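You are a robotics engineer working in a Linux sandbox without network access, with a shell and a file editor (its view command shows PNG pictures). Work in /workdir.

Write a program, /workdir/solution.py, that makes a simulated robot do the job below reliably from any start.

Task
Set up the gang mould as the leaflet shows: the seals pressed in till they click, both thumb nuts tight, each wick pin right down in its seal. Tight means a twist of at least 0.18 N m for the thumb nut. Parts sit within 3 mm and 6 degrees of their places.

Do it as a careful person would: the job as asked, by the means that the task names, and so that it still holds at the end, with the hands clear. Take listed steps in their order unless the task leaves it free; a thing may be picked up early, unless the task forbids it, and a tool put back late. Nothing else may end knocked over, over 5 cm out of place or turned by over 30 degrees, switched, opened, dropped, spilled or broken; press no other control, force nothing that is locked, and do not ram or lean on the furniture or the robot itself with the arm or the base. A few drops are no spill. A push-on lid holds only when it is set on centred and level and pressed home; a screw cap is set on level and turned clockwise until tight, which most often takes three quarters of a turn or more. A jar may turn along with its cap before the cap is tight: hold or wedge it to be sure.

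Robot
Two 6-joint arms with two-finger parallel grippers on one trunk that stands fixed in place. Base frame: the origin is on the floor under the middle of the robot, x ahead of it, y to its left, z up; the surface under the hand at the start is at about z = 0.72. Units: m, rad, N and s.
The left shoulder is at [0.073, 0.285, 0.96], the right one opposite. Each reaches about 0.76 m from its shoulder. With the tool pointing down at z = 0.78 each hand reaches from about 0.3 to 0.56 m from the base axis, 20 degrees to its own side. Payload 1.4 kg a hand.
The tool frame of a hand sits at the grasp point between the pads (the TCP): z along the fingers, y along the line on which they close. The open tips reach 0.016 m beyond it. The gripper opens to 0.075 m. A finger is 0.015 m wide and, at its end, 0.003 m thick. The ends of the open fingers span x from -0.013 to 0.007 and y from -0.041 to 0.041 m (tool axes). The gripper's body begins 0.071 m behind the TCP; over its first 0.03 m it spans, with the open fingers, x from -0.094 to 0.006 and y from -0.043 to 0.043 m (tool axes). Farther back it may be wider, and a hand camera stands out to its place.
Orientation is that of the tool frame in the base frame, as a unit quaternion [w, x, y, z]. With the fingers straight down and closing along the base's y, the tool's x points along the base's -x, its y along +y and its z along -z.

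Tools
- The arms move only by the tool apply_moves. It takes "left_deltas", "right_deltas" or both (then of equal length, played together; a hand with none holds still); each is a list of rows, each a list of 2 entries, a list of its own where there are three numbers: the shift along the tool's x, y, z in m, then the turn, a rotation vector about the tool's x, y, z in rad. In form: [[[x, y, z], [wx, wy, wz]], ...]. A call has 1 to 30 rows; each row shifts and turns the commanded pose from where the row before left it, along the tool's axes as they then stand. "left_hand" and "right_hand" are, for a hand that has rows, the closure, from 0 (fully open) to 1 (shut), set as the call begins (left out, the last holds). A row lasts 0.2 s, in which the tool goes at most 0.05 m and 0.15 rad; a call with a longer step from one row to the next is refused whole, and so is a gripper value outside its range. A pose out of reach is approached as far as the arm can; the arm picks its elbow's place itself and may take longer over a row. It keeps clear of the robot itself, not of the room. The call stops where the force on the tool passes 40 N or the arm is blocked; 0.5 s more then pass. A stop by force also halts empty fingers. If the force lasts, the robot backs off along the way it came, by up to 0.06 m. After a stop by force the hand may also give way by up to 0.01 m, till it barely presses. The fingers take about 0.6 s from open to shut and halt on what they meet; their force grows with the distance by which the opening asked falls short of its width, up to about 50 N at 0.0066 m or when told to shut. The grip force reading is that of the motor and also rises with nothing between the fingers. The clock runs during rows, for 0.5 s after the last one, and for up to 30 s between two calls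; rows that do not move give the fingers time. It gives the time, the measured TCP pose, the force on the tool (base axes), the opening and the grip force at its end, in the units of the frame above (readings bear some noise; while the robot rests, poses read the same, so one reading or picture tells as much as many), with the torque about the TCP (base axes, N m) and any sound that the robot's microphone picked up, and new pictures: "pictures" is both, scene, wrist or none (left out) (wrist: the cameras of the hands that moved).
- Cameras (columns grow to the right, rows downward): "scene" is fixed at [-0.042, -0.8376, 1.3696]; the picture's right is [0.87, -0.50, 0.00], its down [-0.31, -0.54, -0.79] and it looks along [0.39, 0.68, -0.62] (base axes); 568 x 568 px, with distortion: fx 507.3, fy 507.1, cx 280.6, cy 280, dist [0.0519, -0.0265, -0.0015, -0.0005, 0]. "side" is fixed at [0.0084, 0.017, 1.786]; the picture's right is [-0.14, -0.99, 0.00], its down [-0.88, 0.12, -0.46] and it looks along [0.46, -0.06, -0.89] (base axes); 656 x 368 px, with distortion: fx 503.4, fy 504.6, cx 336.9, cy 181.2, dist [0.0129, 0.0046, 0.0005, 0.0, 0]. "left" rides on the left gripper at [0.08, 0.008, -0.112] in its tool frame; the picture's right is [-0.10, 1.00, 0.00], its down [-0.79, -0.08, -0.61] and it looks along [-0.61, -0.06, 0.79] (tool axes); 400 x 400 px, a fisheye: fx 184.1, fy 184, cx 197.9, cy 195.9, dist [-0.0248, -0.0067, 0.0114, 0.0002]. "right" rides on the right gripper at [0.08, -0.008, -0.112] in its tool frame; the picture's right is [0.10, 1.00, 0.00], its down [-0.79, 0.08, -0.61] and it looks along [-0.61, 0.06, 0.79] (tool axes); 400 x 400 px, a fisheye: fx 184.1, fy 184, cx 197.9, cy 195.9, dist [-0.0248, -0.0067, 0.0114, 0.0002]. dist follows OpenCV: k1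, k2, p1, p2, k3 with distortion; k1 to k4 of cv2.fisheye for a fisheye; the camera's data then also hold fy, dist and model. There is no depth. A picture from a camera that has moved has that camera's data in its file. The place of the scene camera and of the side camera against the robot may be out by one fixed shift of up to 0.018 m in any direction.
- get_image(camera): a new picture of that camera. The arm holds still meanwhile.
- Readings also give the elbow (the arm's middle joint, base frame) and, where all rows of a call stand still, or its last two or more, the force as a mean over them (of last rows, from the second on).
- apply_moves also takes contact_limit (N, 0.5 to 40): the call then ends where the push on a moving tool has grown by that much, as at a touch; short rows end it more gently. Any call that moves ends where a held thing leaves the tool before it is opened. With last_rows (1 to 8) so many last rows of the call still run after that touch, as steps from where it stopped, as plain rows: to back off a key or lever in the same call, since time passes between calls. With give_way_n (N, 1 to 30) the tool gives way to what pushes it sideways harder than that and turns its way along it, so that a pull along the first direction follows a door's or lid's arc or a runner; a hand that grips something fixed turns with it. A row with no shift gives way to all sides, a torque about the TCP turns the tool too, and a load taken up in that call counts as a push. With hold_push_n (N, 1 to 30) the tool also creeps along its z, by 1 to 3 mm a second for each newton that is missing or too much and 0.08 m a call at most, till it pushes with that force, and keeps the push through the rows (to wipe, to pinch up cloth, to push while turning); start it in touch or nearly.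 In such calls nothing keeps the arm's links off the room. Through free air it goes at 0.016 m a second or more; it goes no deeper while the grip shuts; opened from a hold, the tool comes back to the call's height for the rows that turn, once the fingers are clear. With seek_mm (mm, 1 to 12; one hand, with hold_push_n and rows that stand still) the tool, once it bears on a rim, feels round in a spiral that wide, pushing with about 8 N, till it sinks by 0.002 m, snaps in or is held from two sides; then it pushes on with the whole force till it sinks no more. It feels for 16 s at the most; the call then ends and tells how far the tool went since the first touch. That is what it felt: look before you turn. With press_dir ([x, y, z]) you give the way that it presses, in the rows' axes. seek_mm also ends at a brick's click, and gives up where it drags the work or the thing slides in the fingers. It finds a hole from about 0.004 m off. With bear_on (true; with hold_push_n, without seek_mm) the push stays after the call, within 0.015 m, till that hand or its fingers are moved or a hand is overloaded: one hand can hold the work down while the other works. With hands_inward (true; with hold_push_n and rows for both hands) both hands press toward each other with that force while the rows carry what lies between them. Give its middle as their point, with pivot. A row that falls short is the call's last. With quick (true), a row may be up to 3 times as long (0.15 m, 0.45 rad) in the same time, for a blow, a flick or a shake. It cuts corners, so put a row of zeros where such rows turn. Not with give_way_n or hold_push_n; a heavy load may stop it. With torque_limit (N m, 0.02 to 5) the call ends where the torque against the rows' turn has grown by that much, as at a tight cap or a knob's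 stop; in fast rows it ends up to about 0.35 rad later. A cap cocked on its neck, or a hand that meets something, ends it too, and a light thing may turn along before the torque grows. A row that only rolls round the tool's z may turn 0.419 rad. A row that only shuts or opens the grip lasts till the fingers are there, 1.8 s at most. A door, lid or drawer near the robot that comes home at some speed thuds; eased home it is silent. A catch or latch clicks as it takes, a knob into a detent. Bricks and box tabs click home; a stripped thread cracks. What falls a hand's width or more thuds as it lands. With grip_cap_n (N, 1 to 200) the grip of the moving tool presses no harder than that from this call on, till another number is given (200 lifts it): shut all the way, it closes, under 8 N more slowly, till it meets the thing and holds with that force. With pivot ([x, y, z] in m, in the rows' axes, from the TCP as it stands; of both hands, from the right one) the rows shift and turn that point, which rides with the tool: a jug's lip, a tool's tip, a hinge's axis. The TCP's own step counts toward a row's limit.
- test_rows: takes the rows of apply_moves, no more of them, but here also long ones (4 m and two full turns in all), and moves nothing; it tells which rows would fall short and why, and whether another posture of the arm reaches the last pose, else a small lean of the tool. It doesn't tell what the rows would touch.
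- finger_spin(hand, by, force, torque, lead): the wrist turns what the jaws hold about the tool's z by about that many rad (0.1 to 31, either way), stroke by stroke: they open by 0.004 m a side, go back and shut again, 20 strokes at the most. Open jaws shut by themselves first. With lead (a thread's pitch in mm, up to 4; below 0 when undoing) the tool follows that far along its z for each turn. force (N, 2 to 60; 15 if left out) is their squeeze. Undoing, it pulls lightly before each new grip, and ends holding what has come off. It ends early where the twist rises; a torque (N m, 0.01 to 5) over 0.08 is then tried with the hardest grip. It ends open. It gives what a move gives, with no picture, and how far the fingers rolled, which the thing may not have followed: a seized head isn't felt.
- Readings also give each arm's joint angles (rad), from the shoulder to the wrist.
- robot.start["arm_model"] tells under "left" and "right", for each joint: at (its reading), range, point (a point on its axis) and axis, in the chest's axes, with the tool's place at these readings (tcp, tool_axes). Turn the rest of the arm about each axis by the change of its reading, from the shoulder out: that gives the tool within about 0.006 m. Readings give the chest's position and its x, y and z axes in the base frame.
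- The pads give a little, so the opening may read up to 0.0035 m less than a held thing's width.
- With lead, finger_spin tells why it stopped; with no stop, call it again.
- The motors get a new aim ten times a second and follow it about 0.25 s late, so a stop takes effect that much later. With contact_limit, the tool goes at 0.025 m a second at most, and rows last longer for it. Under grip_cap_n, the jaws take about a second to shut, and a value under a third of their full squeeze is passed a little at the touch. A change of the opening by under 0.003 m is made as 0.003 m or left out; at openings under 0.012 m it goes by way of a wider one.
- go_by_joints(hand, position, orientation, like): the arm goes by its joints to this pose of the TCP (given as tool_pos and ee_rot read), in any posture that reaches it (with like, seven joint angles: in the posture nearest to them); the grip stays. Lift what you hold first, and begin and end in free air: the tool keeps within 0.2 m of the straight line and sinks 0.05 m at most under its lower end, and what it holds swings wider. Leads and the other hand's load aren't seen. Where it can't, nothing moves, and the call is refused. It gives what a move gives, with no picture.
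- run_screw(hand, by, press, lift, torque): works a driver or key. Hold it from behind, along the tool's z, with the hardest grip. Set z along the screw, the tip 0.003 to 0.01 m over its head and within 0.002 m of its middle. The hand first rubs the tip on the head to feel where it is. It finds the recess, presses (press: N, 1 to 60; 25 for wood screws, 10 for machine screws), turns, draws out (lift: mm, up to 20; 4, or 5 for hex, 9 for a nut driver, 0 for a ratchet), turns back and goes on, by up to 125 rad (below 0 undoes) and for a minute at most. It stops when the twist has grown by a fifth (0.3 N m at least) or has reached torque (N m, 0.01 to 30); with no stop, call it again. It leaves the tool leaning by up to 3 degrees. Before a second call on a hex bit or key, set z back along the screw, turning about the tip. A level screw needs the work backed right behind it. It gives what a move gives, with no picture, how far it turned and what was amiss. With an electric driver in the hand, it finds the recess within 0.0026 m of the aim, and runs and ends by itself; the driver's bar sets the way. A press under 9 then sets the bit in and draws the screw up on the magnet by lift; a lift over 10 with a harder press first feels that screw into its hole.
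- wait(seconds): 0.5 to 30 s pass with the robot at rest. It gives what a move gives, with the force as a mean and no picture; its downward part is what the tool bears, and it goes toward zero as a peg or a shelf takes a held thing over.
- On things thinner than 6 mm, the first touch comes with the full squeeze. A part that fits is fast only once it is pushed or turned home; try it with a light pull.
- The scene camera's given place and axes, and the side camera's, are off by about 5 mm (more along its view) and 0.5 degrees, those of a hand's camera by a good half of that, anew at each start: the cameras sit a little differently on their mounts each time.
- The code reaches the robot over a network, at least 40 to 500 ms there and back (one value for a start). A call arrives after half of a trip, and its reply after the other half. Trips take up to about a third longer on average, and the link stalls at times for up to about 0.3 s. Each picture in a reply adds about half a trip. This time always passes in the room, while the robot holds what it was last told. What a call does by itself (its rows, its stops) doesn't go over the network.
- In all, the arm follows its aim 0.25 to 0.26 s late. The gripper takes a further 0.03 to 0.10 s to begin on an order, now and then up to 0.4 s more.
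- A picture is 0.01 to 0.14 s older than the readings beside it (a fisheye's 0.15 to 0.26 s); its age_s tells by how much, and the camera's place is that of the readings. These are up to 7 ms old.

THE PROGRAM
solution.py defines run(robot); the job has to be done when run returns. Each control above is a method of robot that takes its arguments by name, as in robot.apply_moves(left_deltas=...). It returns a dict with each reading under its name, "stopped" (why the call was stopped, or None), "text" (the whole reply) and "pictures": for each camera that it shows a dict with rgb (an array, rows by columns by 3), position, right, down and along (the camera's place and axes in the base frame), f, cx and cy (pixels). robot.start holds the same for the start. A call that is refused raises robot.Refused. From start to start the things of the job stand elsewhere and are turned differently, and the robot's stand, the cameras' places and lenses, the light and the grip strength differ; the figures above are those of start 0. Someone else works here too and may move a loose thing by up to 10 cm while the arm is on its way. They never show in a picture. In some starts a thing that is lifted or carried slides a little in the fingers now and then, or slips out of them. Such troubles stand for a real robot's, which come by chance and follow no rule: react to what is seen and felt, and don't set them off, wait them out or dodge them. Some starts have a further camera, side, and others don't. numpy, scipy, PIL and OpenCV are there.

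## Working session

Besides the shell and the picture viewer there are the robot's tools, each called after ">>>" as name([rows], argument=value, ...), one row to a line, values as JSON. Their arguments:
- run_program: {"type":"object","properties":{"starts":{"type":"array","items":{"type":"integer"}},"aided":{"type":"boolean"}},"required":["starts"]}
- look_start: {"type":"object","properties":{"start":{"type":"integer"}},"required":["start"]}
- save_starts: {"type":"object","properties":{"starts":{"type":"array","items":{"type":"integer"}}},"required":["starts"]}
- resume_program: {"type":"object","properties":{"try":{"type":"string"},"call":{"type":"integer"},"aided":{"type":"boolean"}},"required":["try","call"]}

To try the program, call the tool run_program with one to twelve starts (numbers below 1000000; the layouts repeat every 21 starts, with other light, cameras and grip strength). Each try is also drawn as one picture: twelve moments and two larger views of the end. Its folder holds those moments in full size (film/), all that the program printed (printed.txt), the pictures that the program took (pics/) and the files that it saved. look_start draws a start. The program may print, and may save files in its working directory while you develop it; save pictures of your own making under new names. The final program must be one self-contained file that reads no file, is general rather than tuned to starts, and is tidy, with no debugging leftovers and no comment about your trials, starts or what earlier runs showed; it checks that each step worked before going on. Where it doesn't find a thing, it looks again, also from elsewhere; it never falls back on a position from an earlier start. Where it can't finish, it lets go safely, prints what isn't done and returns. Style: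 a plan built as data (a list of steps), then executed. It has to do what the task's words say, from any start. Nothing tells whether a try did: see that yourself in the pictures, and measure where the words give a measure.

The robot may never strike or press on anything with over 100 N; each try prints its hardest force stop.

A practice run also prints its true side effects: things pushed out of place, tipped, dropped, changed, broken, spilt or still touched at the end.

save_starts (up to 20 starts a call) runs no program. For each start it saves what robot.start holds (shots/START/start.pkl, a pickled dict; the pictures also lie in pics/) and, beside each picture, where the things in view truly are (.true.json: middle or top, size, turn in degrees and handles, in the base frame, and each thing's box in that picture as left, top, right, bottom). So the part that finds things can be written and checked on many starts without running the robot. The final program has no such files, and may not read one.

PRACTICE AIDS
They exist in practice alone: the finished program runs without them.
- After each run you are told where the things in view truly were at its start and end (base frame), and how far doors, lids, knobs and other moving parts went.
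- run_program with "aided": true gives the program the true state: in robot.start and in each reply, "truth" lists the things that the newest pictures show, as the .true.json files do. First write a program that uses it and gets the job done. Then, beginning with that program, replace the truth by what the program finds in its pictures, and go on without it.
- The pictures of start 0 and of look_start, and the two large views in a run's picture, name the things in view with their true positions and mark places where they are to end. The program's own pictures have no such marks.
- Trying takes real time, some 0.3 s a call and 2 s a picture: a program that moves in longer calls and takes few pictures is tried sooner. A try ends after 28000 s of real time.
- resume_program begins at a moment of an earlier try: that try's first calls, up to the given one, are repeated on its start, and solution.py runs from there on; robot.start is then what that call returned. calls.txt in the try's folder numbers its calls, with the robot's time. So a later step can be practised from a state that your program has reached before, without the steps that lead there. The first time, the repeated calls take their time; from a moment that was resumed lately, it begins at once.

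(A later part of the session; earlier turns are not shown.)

View /workdir/tmp/a.png

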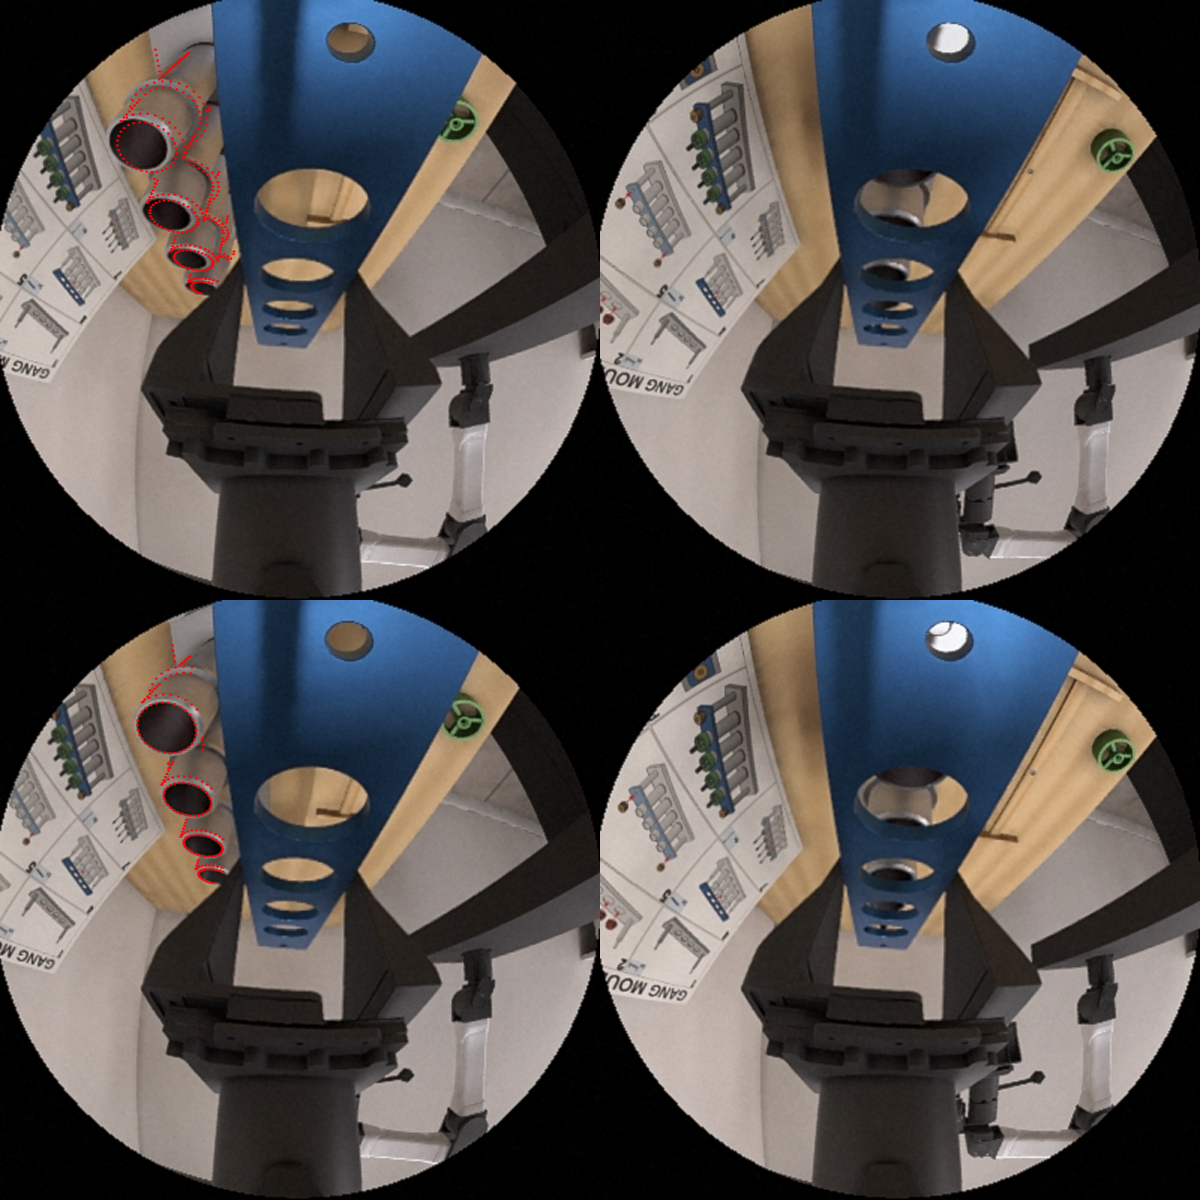

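```bash
cd /workdir && wc -l s/*.py && cat s/g_bench.py
```

```text
   161 s/a_geometry.py
   206 s/b_shapes.py
   214 s/c_vision.py
   232 s/d_arm.py
   199 s/e_finding.py
    91 s/f_paths.py
   318 s/g_bench.py
   381 s/h_handling.py
   299 s/i_steps.py
    54 s/j_plan.py
    55 s/y_dev.py
  2210 total
# ---------------------------------------------------------------- the bench and what stands on it


BACK_OFF = 0.04
HAND = Shape([block(0.1, 0.05, -0.25, 0.02)])
PITCHES = np.arange(-25, 66, 5) * DEG
ALL_PITCHES = np.arange(-180, 180, 5) * DEG
YAWS = np.arange(-180, 180, 10) * DEG


def grips(height, yaws=(0,), places=(0,), pitches=PITCHES):
    """Poses in the tool's frame of a part that is gripped at that height, for each lean of the hand."""
    return inv([shift([0, y, height]) @ leaning(yaw, pitch) @ shift(-TIP)
                for yaw, y, pitch in product(yaws, places, pitches)])


@dataclass(eq=False)
class Kind:
    """A kind of part: how it is found, gripped and seated."""
    name: str
    count: int
    shape: Shape
    spot: tuple  # colour, height, and the radii of the spot and of its surround
    holds: np.ndarray
    width: float  # across the fingers
    squeeze: float
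    seat: float  # height of its foot in the mould
    entry: float  # length of the straight way down into its seat
    exit: float = 0.012  # length of the straight way up from where it waits
    foot: float = 0.0  # height of its foot while it waits
    weight: float = 0.1
    yaws: tuple = tuple(YAWS)  # turns about its axis that leave it the same
    squashes: tuple = (1.0,)  # shares of its width that may be left in the grip
    rests: tuple = (0,)  # tilts of its axis at which it comes to rest, in degrees; first that on its side
    leeway: float = 0.0  # a tilt from which it safely falls upright, in degrees
    key: callable = None  # the colour by which its silhouette is seen


@dataclass(eq=False)
class Part:
    kind: Kind
    pose: np.ndarray
    home: np.ndarray = None  # where it was taken from
    seat: np.ndarray = None  # where it has been brought
    clicked: bool = False
    seated: bool = False
    doubtful: bool = False  # it may lie another way up than its pose tells

    @property
    def body(self):
        return self.kind.shape, self.pose

    @property
    def middle(self):
        return carry(self.pose, self.kind.shape.solids[0, 5:].mean() * Z)


SEALS = Kind("seal", 4, SEAL, (redness, 0.013, (0, 0.014), (0.024, 0.034)), grips(0.015),
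             width=0.031, squeeze=16, seat=0.012, entry=0.004, squashes=(1.0, 0.95, 0.9, 0.85))
TUBES = Kind("tube", 4, TUBE, (darkness, 0.104, (0, 0.013), (0.018, 0.026)), grips(0.085),
             width=0.038, squeeze=200, seat=0.02, entry=0.0105, weight=1.3)
PLATES = Kind("plate", 1, PLATE, (blueness, 0.008, (0, 0.025), ()), grips(0, (-90 * DEG, 90 * DEG), (-0.027, 0, 0.027)),
              width=0.056, squeeze=200, seat=0.096, entry=0.0375, foot=PLATE_REST - TABLE, weight=2.7, yaws=(0.0,))
NUTS = Kind("nut", 2, NUT, (brassiness, 0.015, (0.004, 0.013), (0.021, 0.03)), grips(0.012),
            width=0.029, squeeze=25, seat=0.104, entry=0.0295, weight=0.7)
CAPS = Kind("cap", 4, CAP, (greenness, 0.013, (0.01, 0.022), (0.03, 0.04)), grips(0.0075),
            width=0.046, squeeze=20, seat=0.1165, entry=0.0075, squashes=(1.0, 0.97, 0.94))
PINS = Kind("pin", 4, PIN, (darkness, 0.141, (0, 0.006), (0.012, 0.02)), grips(0.1315),
            width=0.012, squeeze=200, seat=0.015, entry=0.1205, exit=0.05, foot=0.004)
KINDS = (PLATES, PINS, TUBES, SEALS, CAPS, NUTS)


def fallen(kind, shape, pitches=ALL_PITCHES, **changes):
    """The kind that a part has while it does not stand upright."""
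    return replace(kind, shape=shape, holds=grips(shape.middle, pitches=pitches), foot=0.0, exit=0.012, **changes)


FALLEN = {
    SEALS: fallen(SEALS, Tumbled(SEAL, 0.005, [(0.008, 1, 0.002)]),
                  key=redness, rests=(113, 0, 90, 180), leeway=35, width=0.036),
    TUBES: fallen(TUBES, Tumbled(TUBE, 0.09), np.arange(-65, 121, 5) * DEG,
                  key=greyness, rests=(87, 0, 180), leeway=8, spot=(greyness, 0.022, (0, 0.015), (0.032, 0.042))),
    NUTS: fallen(NUTS, Tumbled(NUT, 0.013, [(0.0204, 1, 0.0036), (0, -1, 0.0036)]),
                 key=brassiness, rests=(90, 0, 49, 180), leeway=18),
    CAPS: fallen(CAPS, Tumbled(CAP, 0.0075, [(0.017, 1, 0.0035), (0.009, -1, 0.002)]),
                 key=greenness, rests=(90, 0, 180), leeway=35),
    PINS: fallen(PINS, Tumbled(PIN, 0.135),
                 key=greyness, rests=(88, 75, 100), spot=(darkness, 0.008, (0, 0.006), (0.014, 0.022))),
}
TWO_FACED = (SEALS, NUTS, CAPS)  # from afar these look the same upside down
UPRIGHT = {lying: kind for kind, lying in FALLEN.items()}

PARK = (0.27, 0.36, 0.98, 0, 0)  # x, y, z, yaw and pitch (degrees) of the left hand; the right is its mirror image
LOOKOUTS = np.array([(0.36, 0.32, 0.95, 0, -5), (0.48, 0.36, 0.96, 10, 20), (0.46, 0.26, 0.95, -45, 15),
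                     (0.42, 0.10, 0.94, -80, 10), (0.38, -0.04, 0.94, -45, 18), (0.33, 0.04, 0.94, -25, -3),
                     (0.47, 0.07, 0.94, -10, 22), (0.40, 0.14, 0.95, 25, 10)])
DETOURS = np.array([(0, 0, 0, 0, 0), (-0.01, 0.02, 0.01, 10, 3), (-0.02, 0, 0.02, -10, 6)])


def posture(arm, x, y, z, yaw, pitch):
    s = np.sign(SHOULDER[arm.side][1])
    return inverse(arm.side, shift([x, s * y, z]) @ leaning(s * yaw * DEG, pitch * DEG))


class Bench:
    """Both arms, and where everything is as far as the pictures tell."""

    def __init__(self, robot):
        self.robot = robot
        self.arms = [Arm(robot, side) for side in SHOULDER]
        self.base = self.leaflet = self.rack = self.rest = None
        self.parts = []
        self.mirages = []  # places where a part seemed to be, but was not
        self.searches = 0

    def lookouts(self):
        """The places to look from, a little different for each search."""
        self.searches += 1
        return LOOKOUTS + DETOURS[(self.searches - 1) % len(DETOURS)]

    def survey(self):
        """Calibrates both arms and finds everything on the table."""
        views, lookouts = {}, self.lookouts()
        for arm in self.arms:
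            arm.errors = ERROR_MEAN
            arm.anchor(posture(arm, *PARK))
        for arm in self.arms:
            views[arm] = []
            for lookout in lookouts:
                arm.glide([posture(arm, *lookout)])
                views[arm].append(arm.snap())
            arm.glide([posture(arm, *PARK)])
            arm.calibrate_mount(views[arm])
        everything = sum(views.values(), [])
        self.rest = find_plate(everything)
        for rough, arm in product((True, False), self.arms):
            calibrate(arm, views[arm], [(PLATE, self.rest)], rough)
        self.base = find_base(everything, self.rest)
        for arm in self.arms:
            calibrate(arm, views[arm], [(PLATE, self.rest), (BASE, self.base)], False)
        self.leaflet = find_leaflet(everything, self.base)
        self.rack = find_rack(self.spots(everything, PINS))
        self.parts = [Part(PLATES, self.rest)]
        for y in RACK_HOLES:
            self.parts.append(Part(PINS, self.match(everything, PINS, self.rack @ shift([0, y, PINS.foot])).pose))
        self.find_loose(everything, as_laid_out=True)
        if any(map(self.missing, KINDS)):
            self.look_again()

    def match(self, views, kind, pose, rise=1e-5, scales=(3, 2, 1.5, 1), blockers=()):
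        """Fits a part that stands upright near a pose; `rise` is how far its height may be out."""
        shape = RACKED_PIN if kind is PINS else kind.shape
        slack = spread(0.004, rise, 1e-5, 0.015 if kind is PLATES else 1e-5)
        return fit(views, [(shape, pose)], slack, scales, blockers=blockers)

    def missing(self, kind):
        return kind.count - sum(part.kind.name == kind.name for part in self.parts)

    def find_standing(self, views, kind):
        """The parts of this kind that seem to stand upright, the likeliest first."""
        guesses = [find_plate(views)] if kind is PLATES else [
            standing(*xy, TABLE + kind.foot) for xy in best_spots(self.spots(views, kind), self.missing(kind) + 2, 0.15)]
        matches = [self.match(views, kind, guess, blockers=[part.body for part in self.parts]) for guess in guesses]
        for match in matches: note('  found', kind.name, mm(place_of(match.pose)[:2]), match.count, f2(match.support))  #D
        return [Part(kind, match.pose) for match in sorted(matches, key=lambda match: -match.support) if match.support > 0.48]

    def lying_spots(self, views, kind):
        """For each cell, how clearly the views show a fallen part on the table, the base or the plate there."""
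        floors = self.floor(GRID) - TABLE
        rises = [rise for rise in (0, 0.018, 0.104) if rise < floors.max() + 0.005 and not (rise and kind.name == "tube")]
        scores = sum(self.spots(views, kind, rise) * (abs(floors - rise) < 0.005) for rise in rises)
        for place in self.mirages:
            scores[norm(GRID - place) < 0.025] *= 0.6
        return scores

    def find_fallen(self, views, kind):
        """The parts of this kind that seem to lie about, the likeliest first."""
        lying, found = FALLEN[kind], []
        scores = self.lying_spots(views, lying)
        for part in self.parts:
            scores[norm(GRID - part.middle[:2]) < 0.015 * (part.kind is kind)] = 0
        for xy in best_spots(scores, self.missing(kind) + 2, 0.2):
            foot = np.r_[xy, self.floor(xy)]
            near = sorted(views, key=lambda view: norm(view.eye - foot) + (not view.shows(view.project(foot))))[:4]
            agreement, pose = ways_of_lying(near, lying, foot, self.obstacles())[0]
            found.append((scores[norm(GRID - xy) < MM].max() + 0.5 * agreement, Part(lying, pose, doubtful=True)))
            note('  lying', kind.name, mm(foot), f2([found[-1][0], agreement, tilt_of(pose) / DEG]))  #D
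        return [part for _, part in sorted(found, key=lambda pair: -pair[0])]

    def floor(self, xy):
        """The height of the table, the base or the plate at these places."""
        heights = np.full(xy.shape[:-1], TABLE)
        for shape, pose in [(BASE, self.base)] + [part.body for part in self.parts if part.kind is PLATES]:
            _, _, hx, hy, _, _, top = shape.solids[0]
            over = (abs((xy - pose[:2, 3]) @ pose[:2, :2]) < [hx, hy]).all(-1)
            heights = np.where(over, pose[2, 3] + top, heights)
        return heights

    def find_loose(self, views, as_laid_out=False):
        """Finds the parts that are missing, and anew those that are free. One that is at a new place is doubtful."""
        held = [arm.part for arm in self.arms]
        for kind in KINDS:
            before = [part for part in self.loose(kind) if not part.kind.foot and part not in held]
            self.parts = [part for part in self.parts if part not in before]
            for search in (self.find_standing, self.find_fallen)[:1 + (kind in FALLEN)]:
                for part in search(views, kind) if self.missing(kind) else ():
                    taken = self.fixtures()[:2] + [other.body for other in self.parts if other not in held]
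                    if self.missing(kind) and clearance(shift(part.middle), np.zeros((1, 4)), taken) > 0.003:
                        known = any(old.kind is kind and not old.doubtful and norm(place_of(old.pose - part.pose)) < 0.02
                                    for old in before)
                        part.doubtful |= kind in TWO_FACED and not (as_laid_out or known)
                        self.parts.append(part)

    def look_again(self):
        """Finds the loose parts once more, with every hand that is free."""
        views, lookouts = [], self.lookouts()
        for arm in self.arms:
            if not arm.part:
                self.park(self.other(arm))
                for lookout in lookouts:
                    with suppress(Trouble):
                        self.travel(arm, arm.tool(posture(arm, *lookout)))
                        arm.open_to(FULL_OPENING)
                        views.append(self.look(arm))
        self.find_loose(views)

    def spots(self, views, kind, rise=0.0):
        colour, height, inner, outer = kind.spot
        scores = spot_map(views, colour, TABLE + rise + height, inner, outer).astype(np.float32)
        local = carry(inv(self.base), np.concatenate([GRID, 0 * GRID[..., :1]], -1))
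        return scores * ((abs(local[..., 0] - 0.035) < 0.29) & (abs(local[..., 1] - 0.02) < 0.6))

    @property
    def edge(self):
        """How far ahead the table begins."""
        return self.base[0, 3] - 0.255

    def other(self, arm):
        return next(a for a in self.arms if a is not arm)

    def fixtures(self):
        return [(BASE, self.base), (LEAFLET, self.leaflet), (RACK, self.rack), (REST, self.rest)]

    def obstacles(self, but=None):
        return self.fixtures() + [part.body for part in self.parts if part is not but]

    def loose(self, kind):
        return [part for part in self.parts if part.kind.name == kind.name and part.seat is None]

    def seat(self, kind, y):
        return self.base @ shift([0, y, kind.seat])

    def brought_to(self, seat):
        return next((part for part in self.parts if part.seat is not None and np.allclose(part.seat, seat)), None)

    def landmarks(self):
        return [(BASE, self.base)] + [part.body for part in self.parts
                                      if part.pose is self.rest or part.seated and part.kind in (PLATES, TUBES, CAPS)]

    def look(self, arm):
        """A picture whose camera pose is pinned to the mould, if enough of the mould shows."""
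        view = arm.snap()
        view.mask_hand(arm.mount)
        view.pose = arm.camera()
        if arm.part:
            arm.part.pose = arm.tool() @ arm.hold
        before = view.pose  #D
        match = sight(view, self.landmarks(), (0.002, 0.006), (3, 2, 1.5, 1, 1), [part.body for part in self.parts])
        note('   look', len(LOG) - 1, match and (match.count, f2(match.support), mm(carry(view.pose @ inv(before), place_of(arm.tool())) - place_of(arm.tool()))))  #D
        if match:
            arm.sightings.append((view.q, view.pose, match.covariance))
            arm.calibrate()
            arm.nearby = np.eye(4)
            arm.nearby = view.pose @ inv(arm.camera())
        keep_view((len(LOG) - 1, {**view.__dict__, 'rgb': cv2.imencode('.png', view.rgb)[1], 'clear': cv2.imencode('.png', view.clear)[1]}, arm.mount, [(p.kind.name, p.pose) for p in self.parts], self.base))  #D
        return view

    def travel(self, arm, tool):
        """Takes the hand, and what it holds, by a free way to a pose."""
        step = six_of(inv(arm.tool()) @ tool)
        if norm(step[:3]) > 0.1 or norm(step[3:]) > 0.3:
            arm.nearby = np.eye(4)
        if arm.room(arm.joints_for(tool)) < -0.07:
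            raise Trouble(f"the {arm.side} hand cannot reach")
        balls = hand_balls(max(arm.opening, FULL_OPENING * (1 - arm.closure)))
        if arm.part:
            balls = np.vstack([balls, load_balls(arm.part.kind.shape, arm.hold)])
        things = self.obstacles(arm.part) + [(HAND, self.other(arm).tool())]
        arm.glide(find_way(arm, arm.joints_for(tool), balls, things))

    def park(self, arm):
        arm.nearby = np.eye(4)
        if abs(arm.aim - posture(arm, *PARK)).max() > 0.1:
            self.travel(arm, arm.tool(posture(arm, *PARK)))

    def rate(self, arm, holds, poses, rise, opening, things):
        """The cost of having a part at each of the poses, for each way of holding it; infinite if impossible."""
        tools = poses[None] @ inv(holds)[:, None]
        lowest = carry(tools, TIP)[..., 2] - abs(tools[..., 2, 1]) * opening / 2
        able = (tools[..., 2, 2] < -0.35) & (abs(tools[..., 2, 1]) < 0.55) & (lowest > TABLE + 0.0035)
        costs, tools = np.full(able.shape, np.inf), tools[able]
        stops = np.stack([tools, shift(rise / 2 * Z) @ tools, shift(rise * Z) @ tools, tools @ shift(-BACK_OFF * Z)], 1)
        q = arm.joints_for(stops)
        room = arm.room(q).min(-1)
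        able[able] = reached = room > 0.02
        if reached.any():
            tools, stops, q, room = tools[reached], stops[reached], q[reached], room[reached]
            fingers, bulk = (clearance(stops, balls, things).min(-1) for balls in np.split(hand_balls(opening), [-17]))
            pitch, backward = np.arccos(np.minimum(-tools[:, 2, 2], 1)), np.maximum(tools[:, 2, 0], 0)
            costs[able] = np.where((fingers > 0) & (bulk > 0), 0, np.inf) + (
                np.exp(-fingers / 0.003) + 2 * np.exp(-bulk / 0.006) + 2 * np.exp(-room / 0.08)
                + 1.5 * pitch ** 2 + 5 * backward + 0.08 * q[:, 0, 5] ** 2)
            for setback in arm.setbacks:
                apart = norm(six_of(inv(setback) @ tools) / [0.08, 0.08, 0.08, 0.3, 0.3, 0.3])
                costs[able] += np.exp(-apart ** 2)
        return costs
```

```bash
cd /workdir && cat s/h_handling.py
```

```text
# ---------------------------------------------------------------- taking and placing

HOVER = 0.006
SLIDES = [(down * MM, sideways * MM, tilt) for tilt, sideways, down in product((0, -0.1, 0.1), (0, -4, 4), (0, 4, 8, -4))]
NUDGES = [MM * max(k - 1, 0) ** 0.5 * 0.7 * np.array([np.cos(2.4 * k), np.sin(2.4 * k), 0]) for k in range(16)]


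@dataclass
class Move:
    """One way to carry a part: by which arm, in which hold, turned how at the start, and to which pose."""
    cost: float
    arm: Arm
    part: Part
    hold: np.ndarray
    yaw: float
    goal: np.ndarray
    final: bool


class Handler(Bench):
    """Takes parts up and brings them to their places."""

    def taking(self, arm, kind, pose, things):
        """The cost of taking a standing part up, or of setting it down, for each hold and turn."""
        return self.rate(arm, kind.holds, pose @ turn(2, kind.yaws), kind.exit, kind.width + 0.016, things)

    def best_move(self, parts, goals):
        """The best way to bring one of the parts to one of the goals: (pose, costs by arm, further cost, final)."""
        kind, moves = parts[0].kind, []
        for arm, part in product(self.arms, parts):
            first = self.taking(arm, kind, part.pose, self.obstacles(part))
            for pose, costs, further, final in goals:
                total = first.min(1) + costs[arm].min(1)
                k = total.argmin()
                moves.append(Move(total[k] + further, arm, part, kind.holds[k], kind.yaws[first[k].argmin()],
                                  pose @ turn(2, kind.yaws[costs[arm][k].argmin()]), final))
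        return min(moves, key=lambda move: move.cost)

    def stopovers(self, kind, seating):
        """Goals on the table from which a hand can bring a part on to its seat."""
        goals = []
        for spot in self.free_spots():
            costs = {arm: self.taking(arm, kind, spot, self.obstacles() + [(MOULD, self.base)]) for arm in self.arms}
            onward = min((costs[arm].min(1) + seating[arm].min(1)).min() for arm in self.arms)
            goals.append((spot, costs, onward + 0.5, False))
        return goals

    def layings(self, part, tilts, holds=None):
        """Goals at which a fallen part touches the table at one of those tilts (degrees), the first being the best.

        It costs more to lay it so that it could roll toward the table's edge.
        """
        kind, things, goals = part.kind, self.obstacles(part), []
        kind = kind if holds is None else replace(kind, holds=holds)
        for spot, tilt in product(self.free_spots(part)[:3], tilts):
            for yaw in YAWS[::3] if tilt % 180 else [0]:
                pose = spot @ turn(2, yaw) @ kind.shape.lying(tilt * DEG)
                if clearance(shift(0.015 * Z) @ pose, load_balls(kind.shape, np.eye(4)), things) > 0.012:
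                    costs = {arm: self.taking(arm, kind, pose, things) for arm in self.arms}
                    rolling = (60 < tilt < 120) * abs(pose[1, 2]) * np.exp((self.edge - spot[0, 3]) / 0.08)
                    goals.append((pose, costs, 3 * abs(tilt - tilts[0]) * DEG + 5 * rolling, False))
        return goals

    def best_turn(self, part, seat):
        """The best move that stands a fallen part up, or lays it so that the next ones can. A pin goes on to its seat."""
        kind, side = part.kind, part.kind.rests[0]
        if kind.leeway:
            goals = self.layings(part, (0, kind.leeway / 2, kind.leeway))
        else:
            awkward = np.where((ALL_PITCHES < 0) | (ALL_PITCHES > PITCHES[-1]), np.inf, 0)[:, None]
            goals = [(seat, {arm: costs + awkward for arm, costs in self.seating(kind, seat, part).items()}, 0, True)]
        for tilts in [(side, side + 7), (180,)] if kind.leeway else [(side,)]:
            onward = {arm: np.min([costs[arm].min(1) + further for _, costs, further, _ in goals], 0) for arm in self.arms}
            goals += [(pose, costs, further + 1 + min((costs[arm].min(1) + onward[arm]).min() for arm in self.arms), False)
                      for pose, costs, further, _ in self.layings(part, tilts)]
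        return self.best_move([part], goals)

    def seating(self, kind, seat, part=None):
        """For each arm, the cost of seating a part for each hold and turn."""
        return {arm: self.rate(arm, kind.holds, seat @ turn(2, kind.yaws), kind.entry + 4 * HOVER, kind.width + 0.008,
                               self.obstacles(part)) for arm in self.arms}

    def choose(self, kind, seat):
        """The best move that brings a part of this kind to the seat, or nearer to that. A fallen part comes first."""
        for part in self.loose(kind):
            if part.doubtful:
                self.inspect(part)
        astray = self.brought_to(seat)
        parts = [astray] if astray else self.loose(kind)
        if not parts:
            raise Trouble(f"no {kind.name} is in sight")
        lying = [part for part in parts if part.kind is not kind]
        if lying:
            move = self.best_turn(lying[0], seat)
        else:
            seating = self.seating(kind, seat, astray)
            goals = [(seat, seating, 0, True)]
            move = self.best_move(parts, goals)
            if move.cost > 2.2 and not kind.foot and not astray:
                move = self.best_move(parts, goals + self.stopovers(kind, seating))
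        if move.cost == np.inf:
            raise OutOfReach(f"no hand can bring a {kind.name} to its place")
        return move

    def bring_out(self):
        """Moves the parts that the growing mould would hide from the hands to free places."""
        def cost(part, things):
            return min(self.taking(arm, part.kind, part.pose, things).min() for arm in self.arms)

        lasting = self.fixtures() + [pin.body for pin in self.loose(PINS)]
        for part in self.loose(TUBES) + self.loose(NUTS) + self.loose(CAPS):
            later = cost(part, lasting + [(MOULD, self.base)])
            if later > 1.2 and later > cost(part, lasting) + 0.4:
                move = self.best_move([part], self.stopovers(part.kind, self.seating(part.kind, self.seat(part.kind, 0))))
                note('out', part.kind.name, f2([later, move.cost]), mm(place_of(part.pose)), mm(place_of(move.goal)))  #D
                if move.cost < np.inf:
                    self.pick(move.arm, part, move.hold, move.yaw)
                    self.set_down(move.arm, move.goal)

    def free_spots(self, but=None):
        """A few places on the table, within both hands' reach, with nothing near them."""
        cells = np.array(list(product(np.arange(0.28, 0.47, 0.015), np.arange(-0.3, 0.3, 0.015), [TABLE])))
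        gaps = np.min([shape.distance(carry(inv(pose), cells + 0.01 * Z)) for shape, pose in self.obstacles(but)], 0)
        scores = np.minimum(gaps, 0.07) - 0.1 * abs(cells[:, 1]) - 0.1 * abs(cells[:, 0] - 0.36)
        scores[(gaps < 0.04) | (cells[:, 0] < self.edge + 0.035)] = -1
        spots = []
        while len(spots) < 5 and scores.max() > -1:
            spots.append(cells[scores.argmax()])
            scores[norm(cells - spots[-1]) < 0.06] = -1
        return [shift(spot) for spot in spots]

    def others(self, part):
        return [(RACK, self.rack)] * (part.kind is not PINS) + [other.body for other in self.parts if other is not part]

    def locate(self, part, view):
        """Measures a part in a close view."""
        lying = part.kind in UPRIGHT
        if lying:
            match = fit_tumbled([view.keyed(part.kind.key)], *part.body, self.others(part))
        else:
            rise = 0.0012 if part.kind is PINS or part.seated else 0.003
            match = self.match([view], part.kind, part.pose, rise, (6, 4, 3, 2, 1.5, 1), self.others(part))
        note('   locate', part.kind.name, match.count, f2(match.support), mm(place_of(match.pose) - place_of(part.pose)))  #D
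        if match.support < (0.25 if lying else 0.42):
            self.lose(part)
            raise Trouble(f"the {part.kind.name} is not where it was")
        part.pose = match.pose

    def close_views(self, part, count):
        """Slanting views of a part from close by and from different sides; none if no hand gets near it."""
        holds = shift(0.035 * Z) @ grips(0.01, pitches=np.arange(0, 51, 10) * DEG)
        poses = standing(*part.middle, YAWS)
        costs = {arm: self.rate(arm, holds, poses, 0.02, FULL_OPENING, self.obstacles()) for arm in self.arms}
        arm = min(self.arms, key=lambda arm: costs[arm].min())
        for _ in range(count if costs[arm].min() < np.inf else 0):
            self.park(self.other(arm))
            k, j = np.unravel_index(costs[arm].argmin(), costs[arm].shape)
            costs[arm] += 3 * np.exp(-((YAWS - YAWS[j]) / 0.7) ** 2)
            arm.open_to(FULL_OPENING)
            self.travel(arm, poses[j] @ inv(holds[k]))
            yield self.look(arm)

    def inspect(self, part):
        """Finds out which way up a part lies. Of two ways that look alike, that nearer to the expected one counts."""
        lying = FALLEN.get(part.kind, part.kind)
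        expected, views = part.middle[:2], list(self.close_views(part, 3))
        part.doubtful = False
        if not views:
            return
        scores = self.lying_spots(views, lying) * np.exp(-(norm(GRID - expected) / 0.07) ** 2)
        for other in self.parts:
            scores[norm(GRID - other.middle[:2]) < 0.022 * (other is not part and other.kind.name == lying.name)] = 0
        xy = (best_spots(scores, 1, 0.15) + [expected])[0]
        ways = ways_of_lying(views, lying, np.r_[xy, self.floor(xy)], self.others(part))
        agreement, pose = max(ways, key=lambda way: way[0] + 0.04 * way[1][:3, 2] @ part.pose[:3, 2])
        note('inspect', len(LOG) - 1, lying.name, mm(expected), mm(xy), [f2([a, tilt_of(p) / DEG]) for a, p in ways[:4]], f2(agreement))  #D
        part.kind, part.pose = lying, pose
        if agreement < 0.5:
            self.mirages.append(expected)
            self.lose(part)
            raise Trouble(f"the {lying.name} is not where it seemed to be")
        if tilt_of(pose) < 0.3:
            part.kind, part.pose = UPRIGHT[lying], standing(*place_of(pose))

    def lose(self, part):
        """Forgets where a part is. One that was lost at its seat will be looked for there first."""
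        if part.seat is None or norm(place_of(part.pose - part.seat)[:2]) > 0.04:
            self.parts.remove(part)
        else:
            part.pose, part.seated = part.seat, False

    def measure_hold(self, arm, with_point=False):
        """Measures how the part lies between the fingers; returns the view.

        A pin's lean shows only with its point over bare table; None is returned till it is known well.
        """
        view, part = self.look(arm), arm.part
        frame, up = arm.tool() @ shift(TIP), arm.hold[:3, 2]
        slack = np.diag(np.square([0.0015, 0.0005, 0.0015, 0.008, 0.025, 0.008]))
        if part.kind is PINS:
            slack = np.diag(np.square([0.0004, 0.0005, 0.0004, 0.008, 1e-4, 0.008]))
            slack[:3, :3] += np.outer(up, up) * 0.002 ** 2
        slides = rigid([[*(sideways * np.cross(Y, up) - down * up), 0, tilt, 0]
                        for down, sideways, tilt in (SLIDES[:4] if part.kind is PINS else SLIDES)])
        bodies = [(part.kind.shape, arm.tool() @ np.diag([1, share, 1, 1]) @ arm.hold) for share in part.kind.squashes]
        match = best_fit(view, bodies, slack, frame, self.others(part), slides)
        note('   hold', match.count, f2(match.support), mm(six_of(inv(frame) @ match.pose)), mm(arm.opening), 'tip', mm(carry(inv(arm.hold), TIP)))  #D
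        if match.support < 0.3 and part.kind is not PINS:
            raise Trouble(f"the {part.kind.name} is not seen in the hand")
        match.covariance[4, 4] += 0.05 ** 2
        correction = pull_to_rod_end(view, match, match.pose @ shift(-TIP) @ arm.hold) if with_point else 0
        if correction < np.inf:
            arm.hold = shift(TIP) @ inv(frame) @ match.pose @ shift(-TIP) @ arm.hold
            part.pose = arm.tool() @ arm.hold
        return view if correction < 0.008 else None

    def take_hold(self, arm, kind, tool):
        """Shuts the fingers on a part; tells whether they have it by the right width.

        A seal is first held lightly, so that the finger tips can slide down onto its flange.
        """
        for rise in (0, 0.003):
            arm.settle(shift(rise * Z) @ tool)
            arm.grip(4 if kind is SEALS else kind.squeeze)
            note('   gripped', mm(arm.opening), arm.reading[arm.side + '_grasp_force'])  #D
            if arm.opening < kind.width + 0.0015:
                break
            arm.open_to(kind.width + 0.016)
            arm.send([STILL] * 2)
        if not -0.006 < arm.opening - kind.width < 0.0015:
            return False
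        if kind is SEALS:
            arm.press(arm.q, TIP, 10)
            arm.grip(kind.squeeze)
            arm.glide([arm.q])
        return True

    def lift(self, arm):
        """Takes the held part straight up from where it waited, or out of its seat."""
        part, rise = arm.part, arm.part.kind.exit
        if part.seat is not None:
            rise = part.seat[2, 3] + part.kind.entry + 2 * HOVER - (arm.tool() @ arm.hold)[2, 3]
        arm.slide(shift(max(rise, 0) * Z) @ arm.tool())

    def pick(self, arm, part, hold, yaw):
        """Takes a part up."""
        kind = part.kind

        def grasp():
            return part.pose @ turn(2, yaw) @ inv(hold)

        self.park(self.other(arm))
        arm.open_to(kind.width + (0.02 if part.seat is None else 0.012))
        self.travel(arm, grasp() @ shift(-BACK_OFF * Z))
        for _ in range(2):
            self.locate(part, self.look(arm))
            arm.slide(grasp())
        if not self.take_hold(arm, kind, grasp()):
            self.lose(part)
            raise Trouble(f"the fingers missed the {kind.name}")
        arm.part, arm.hold = part, hold @ shift(six_of(inv(arm.tool() @ hold) @ part.pose @ turn(2, yaw))[:3])
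        arm.hold[1, 3], arm.weight = hold[1, 3], kind.weight
        part.clicked = False
        if part.seat is None:
            part.home = part.pose @ turn(2, yaw)
        self.lift(arm)
        if kind not in UPRIGHT:
            self.measure_hold(arm)

    def hover(self, arm, mouth):
        """Brings the held part over the mouth of its seat, and takes a picture there."""
        self.travel(arm, shift(4 * HOVER * Z) @ mouth @ inv(arm.hold))
        arm.trails = []
        arm.come_down(shift(2 * HOVER * Z) @ mouth @ inv(arm.hold))
        return self.measure_hold(arm)

    def offset(self, arm, pose):
        """Where the held part's foot is, seen from a place."""
        return place_of(arm.tool() @ arm.hold - pose)

    def peck(self, arm, mouth, depth):
        """Comes down over a mouth till the held part is true to it, then goes that far below it."""
        for _ in range(4):
            arm.come_down(shift(HOVER * Z) @ mouth @ inv(arm.hold))
            miss = self.offset(arm, shift(HOVER * Z) @ mouth)
            note('   over', mm(miss), mm(six_of(inv(mouth) @ arm.tool() @ arm.hold)[3:]))  #D
            if norm(miss * [1, 1, 0.3]) < 0.0013:
                break
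        if miss[2] > 0.006:
            raise Trouble(f"something is in the way of the {arm.part.kind.name}")
        arm.go_on_down(shift(-depth * Z) @ mouth @ inv(arm.hold))

    def is_down(self, arm, pose, height, aside=0.006):
        """Whether the held part's foot is below that height over a place, and not beside it."""
        offset = self.offset(arm, pose)
        note('   at', mm(offset), mm((arm.tool() @ arm.hold)[:2, 2]), arm.reading[arm.side + '_wrist_force'], mm(arm.opening), 'need', mm(height))  #D
        return offset[2] < height and norm(offset[:2]) < aside

    def entries(self, arm, mouth, bite):
        """Tries the held part on the mouth of its seat, ever farther from the middle; yields when it sinks that deep."""
        self.hover(arm, mouth)
        for number, nudge in enumerate(NUDGES, 1):
            self.peck(arm, shift(nudge) @ mouth, 0.004)
            sunk = shift(nudge + (self.offset(arm, mouth)[2] - 0.002) * Z) @ mouth
            arm.wiggle(arm.joints_for(sunk @ inv(arm.hold)), place_of(arm.hold), 2.2, 1.2)
            entered = self.is_down(arm, mouth, -bite)
            if entered:
                yield
                arm.glide([arm.q])
            if entered or number % 3 == 0:
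                arm.come_down(shift(2 * HOVER * Z) @ mouth @ inv(arm.hold))
                self.measure_hold(arm)
        raise Trouble(f"the {arm.part.kind.name} does not go into its place")

    def enter(self, arm, mouth, bite):
        next(self.entries(arm, mouth, bite))

    def let_go(self, arm):
        """Opens the fingers as wide as the things nearby allow, and backs the hand off."""
        part, arm.weight = arm.part, 0.0
        arm.glide([arm.q])
        part.pose = arm.tool() @ arm.hold
        way = arm.tool() @ shift(np.linspace(0, -BACK_OFF, 5)[:, None] * Z)
        margins = np.arange(0.02, 0.004, -0.003)
        gaps = [clearance(way, hand_balls(part.kind.width + margin)[:-17], self.obstacles(part)).min() for margin in margins]
        margin = margins[(np.minimum(gaps, margins / 2) + 0.1 * margins).argmax()]
        note('   let go', mm(margin), mm(gaps))  #D
        if part.kind in UPRIGHT:  # it comes to rest between the fingers before it can roll away
            arm.open_to(part.kind.width + 0.004)
            arm.send([STILL] * 10)
        arm.open_to(part.kind.width + margin)
        arm.part = None
        arm.send([STILL] * 2)
        arm.slide(way[-1])

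    def set_down(self, arm, goal):
        """Puts the held part down on the table or on its rest."""
        part = arm.part
        self.travel(arm, shift(0.012 * Z) @ goal @ inv(arm.hold))
        if part.kind not in UPRIGHT:
            with suppress(Trouble):
                self.measure_hold(arm)
        arm.slide(goal @ inv(arm.hold), 0.04)
        arm.press(arm.joints_for(goal @ inv(arm.hold)), place_of(arm.hold), 1.5 + arm.weight)
        self.let_go(arm)
        if part.kind is FALLEN[TUBES] and tilt_of(goal) < 0.3:
            part.kind = TUBES
        part.doubtful = part.kind in UPRIGHT
        if not part.doubtful:
            part.pose = standing(*place_of(part.pose)[:2], goal[2, 3], yaw_of(goal) * (part.kind is PLATES))

    def set_aside(self, arm):
        """Puts the held part down in a free place, in any way that it can lie there."""
        part, options = arm.part, [(np.inf, None)]
        kind = part.kind = FALLEN.get(part.kind, part.kind)
        tilts = [tilt for tilt in (0, kind.rests[0], 180) if tilt in kind.rests]
        for pose, costs, further, _ in self.layings(part, tilts, arm.hold[None]) if kind in UPRIGHT else ():
            options.append((costs[arm].min() + further, pose @ turn(2, kind.yaws[costs[arm].argmin()])))
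        _, goal = min(options, key=lambda option: option[0])
        if goal is None:
            raise Trouble(f"there is no place to put the {kind.name} down")
        self.set_down(arm, goal)

    def fetch(self, kind, seat):
        """Gets a part of this kind into a hand that can seat it; returns that arm and the pose to give the part."""
        for arm in self.arms:
            if arm.part:
                poses = seat @ turn(2, kind.yaws)
                costs = self.rate(arm, arm.hold[None], poses, kind.entry + HOVER, kind.width + 0.005, self.obstacles(arm.part))
                return arm, poses[costs.argmin()]
        for _ in range(6):
            move = self.choose(kind, seat)
            note('move', kind.name, move.arm.side, f2([move.cost, np.arccos(-move.hold[2, 2]) / DEG, move.yaw / DEG, yaw_of(move.goal) / DEG]), mm(place_of(move.part.pose)), move.final or (mm(place_of(move.goal)), f2([tilt_of(move.part.pose) / DEG, tilt_of(move.goal) / DEG])))  #D
            self.pick(move.arm, move.part, move.hold, move.yaw)
            if move.final:
                move.part.kind = kind
                return move.arm, move.goal
            self.set_down(move.arm, move.goal)
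        raise Trouble(f"no hand can bring a {kind.name} to its place")
```

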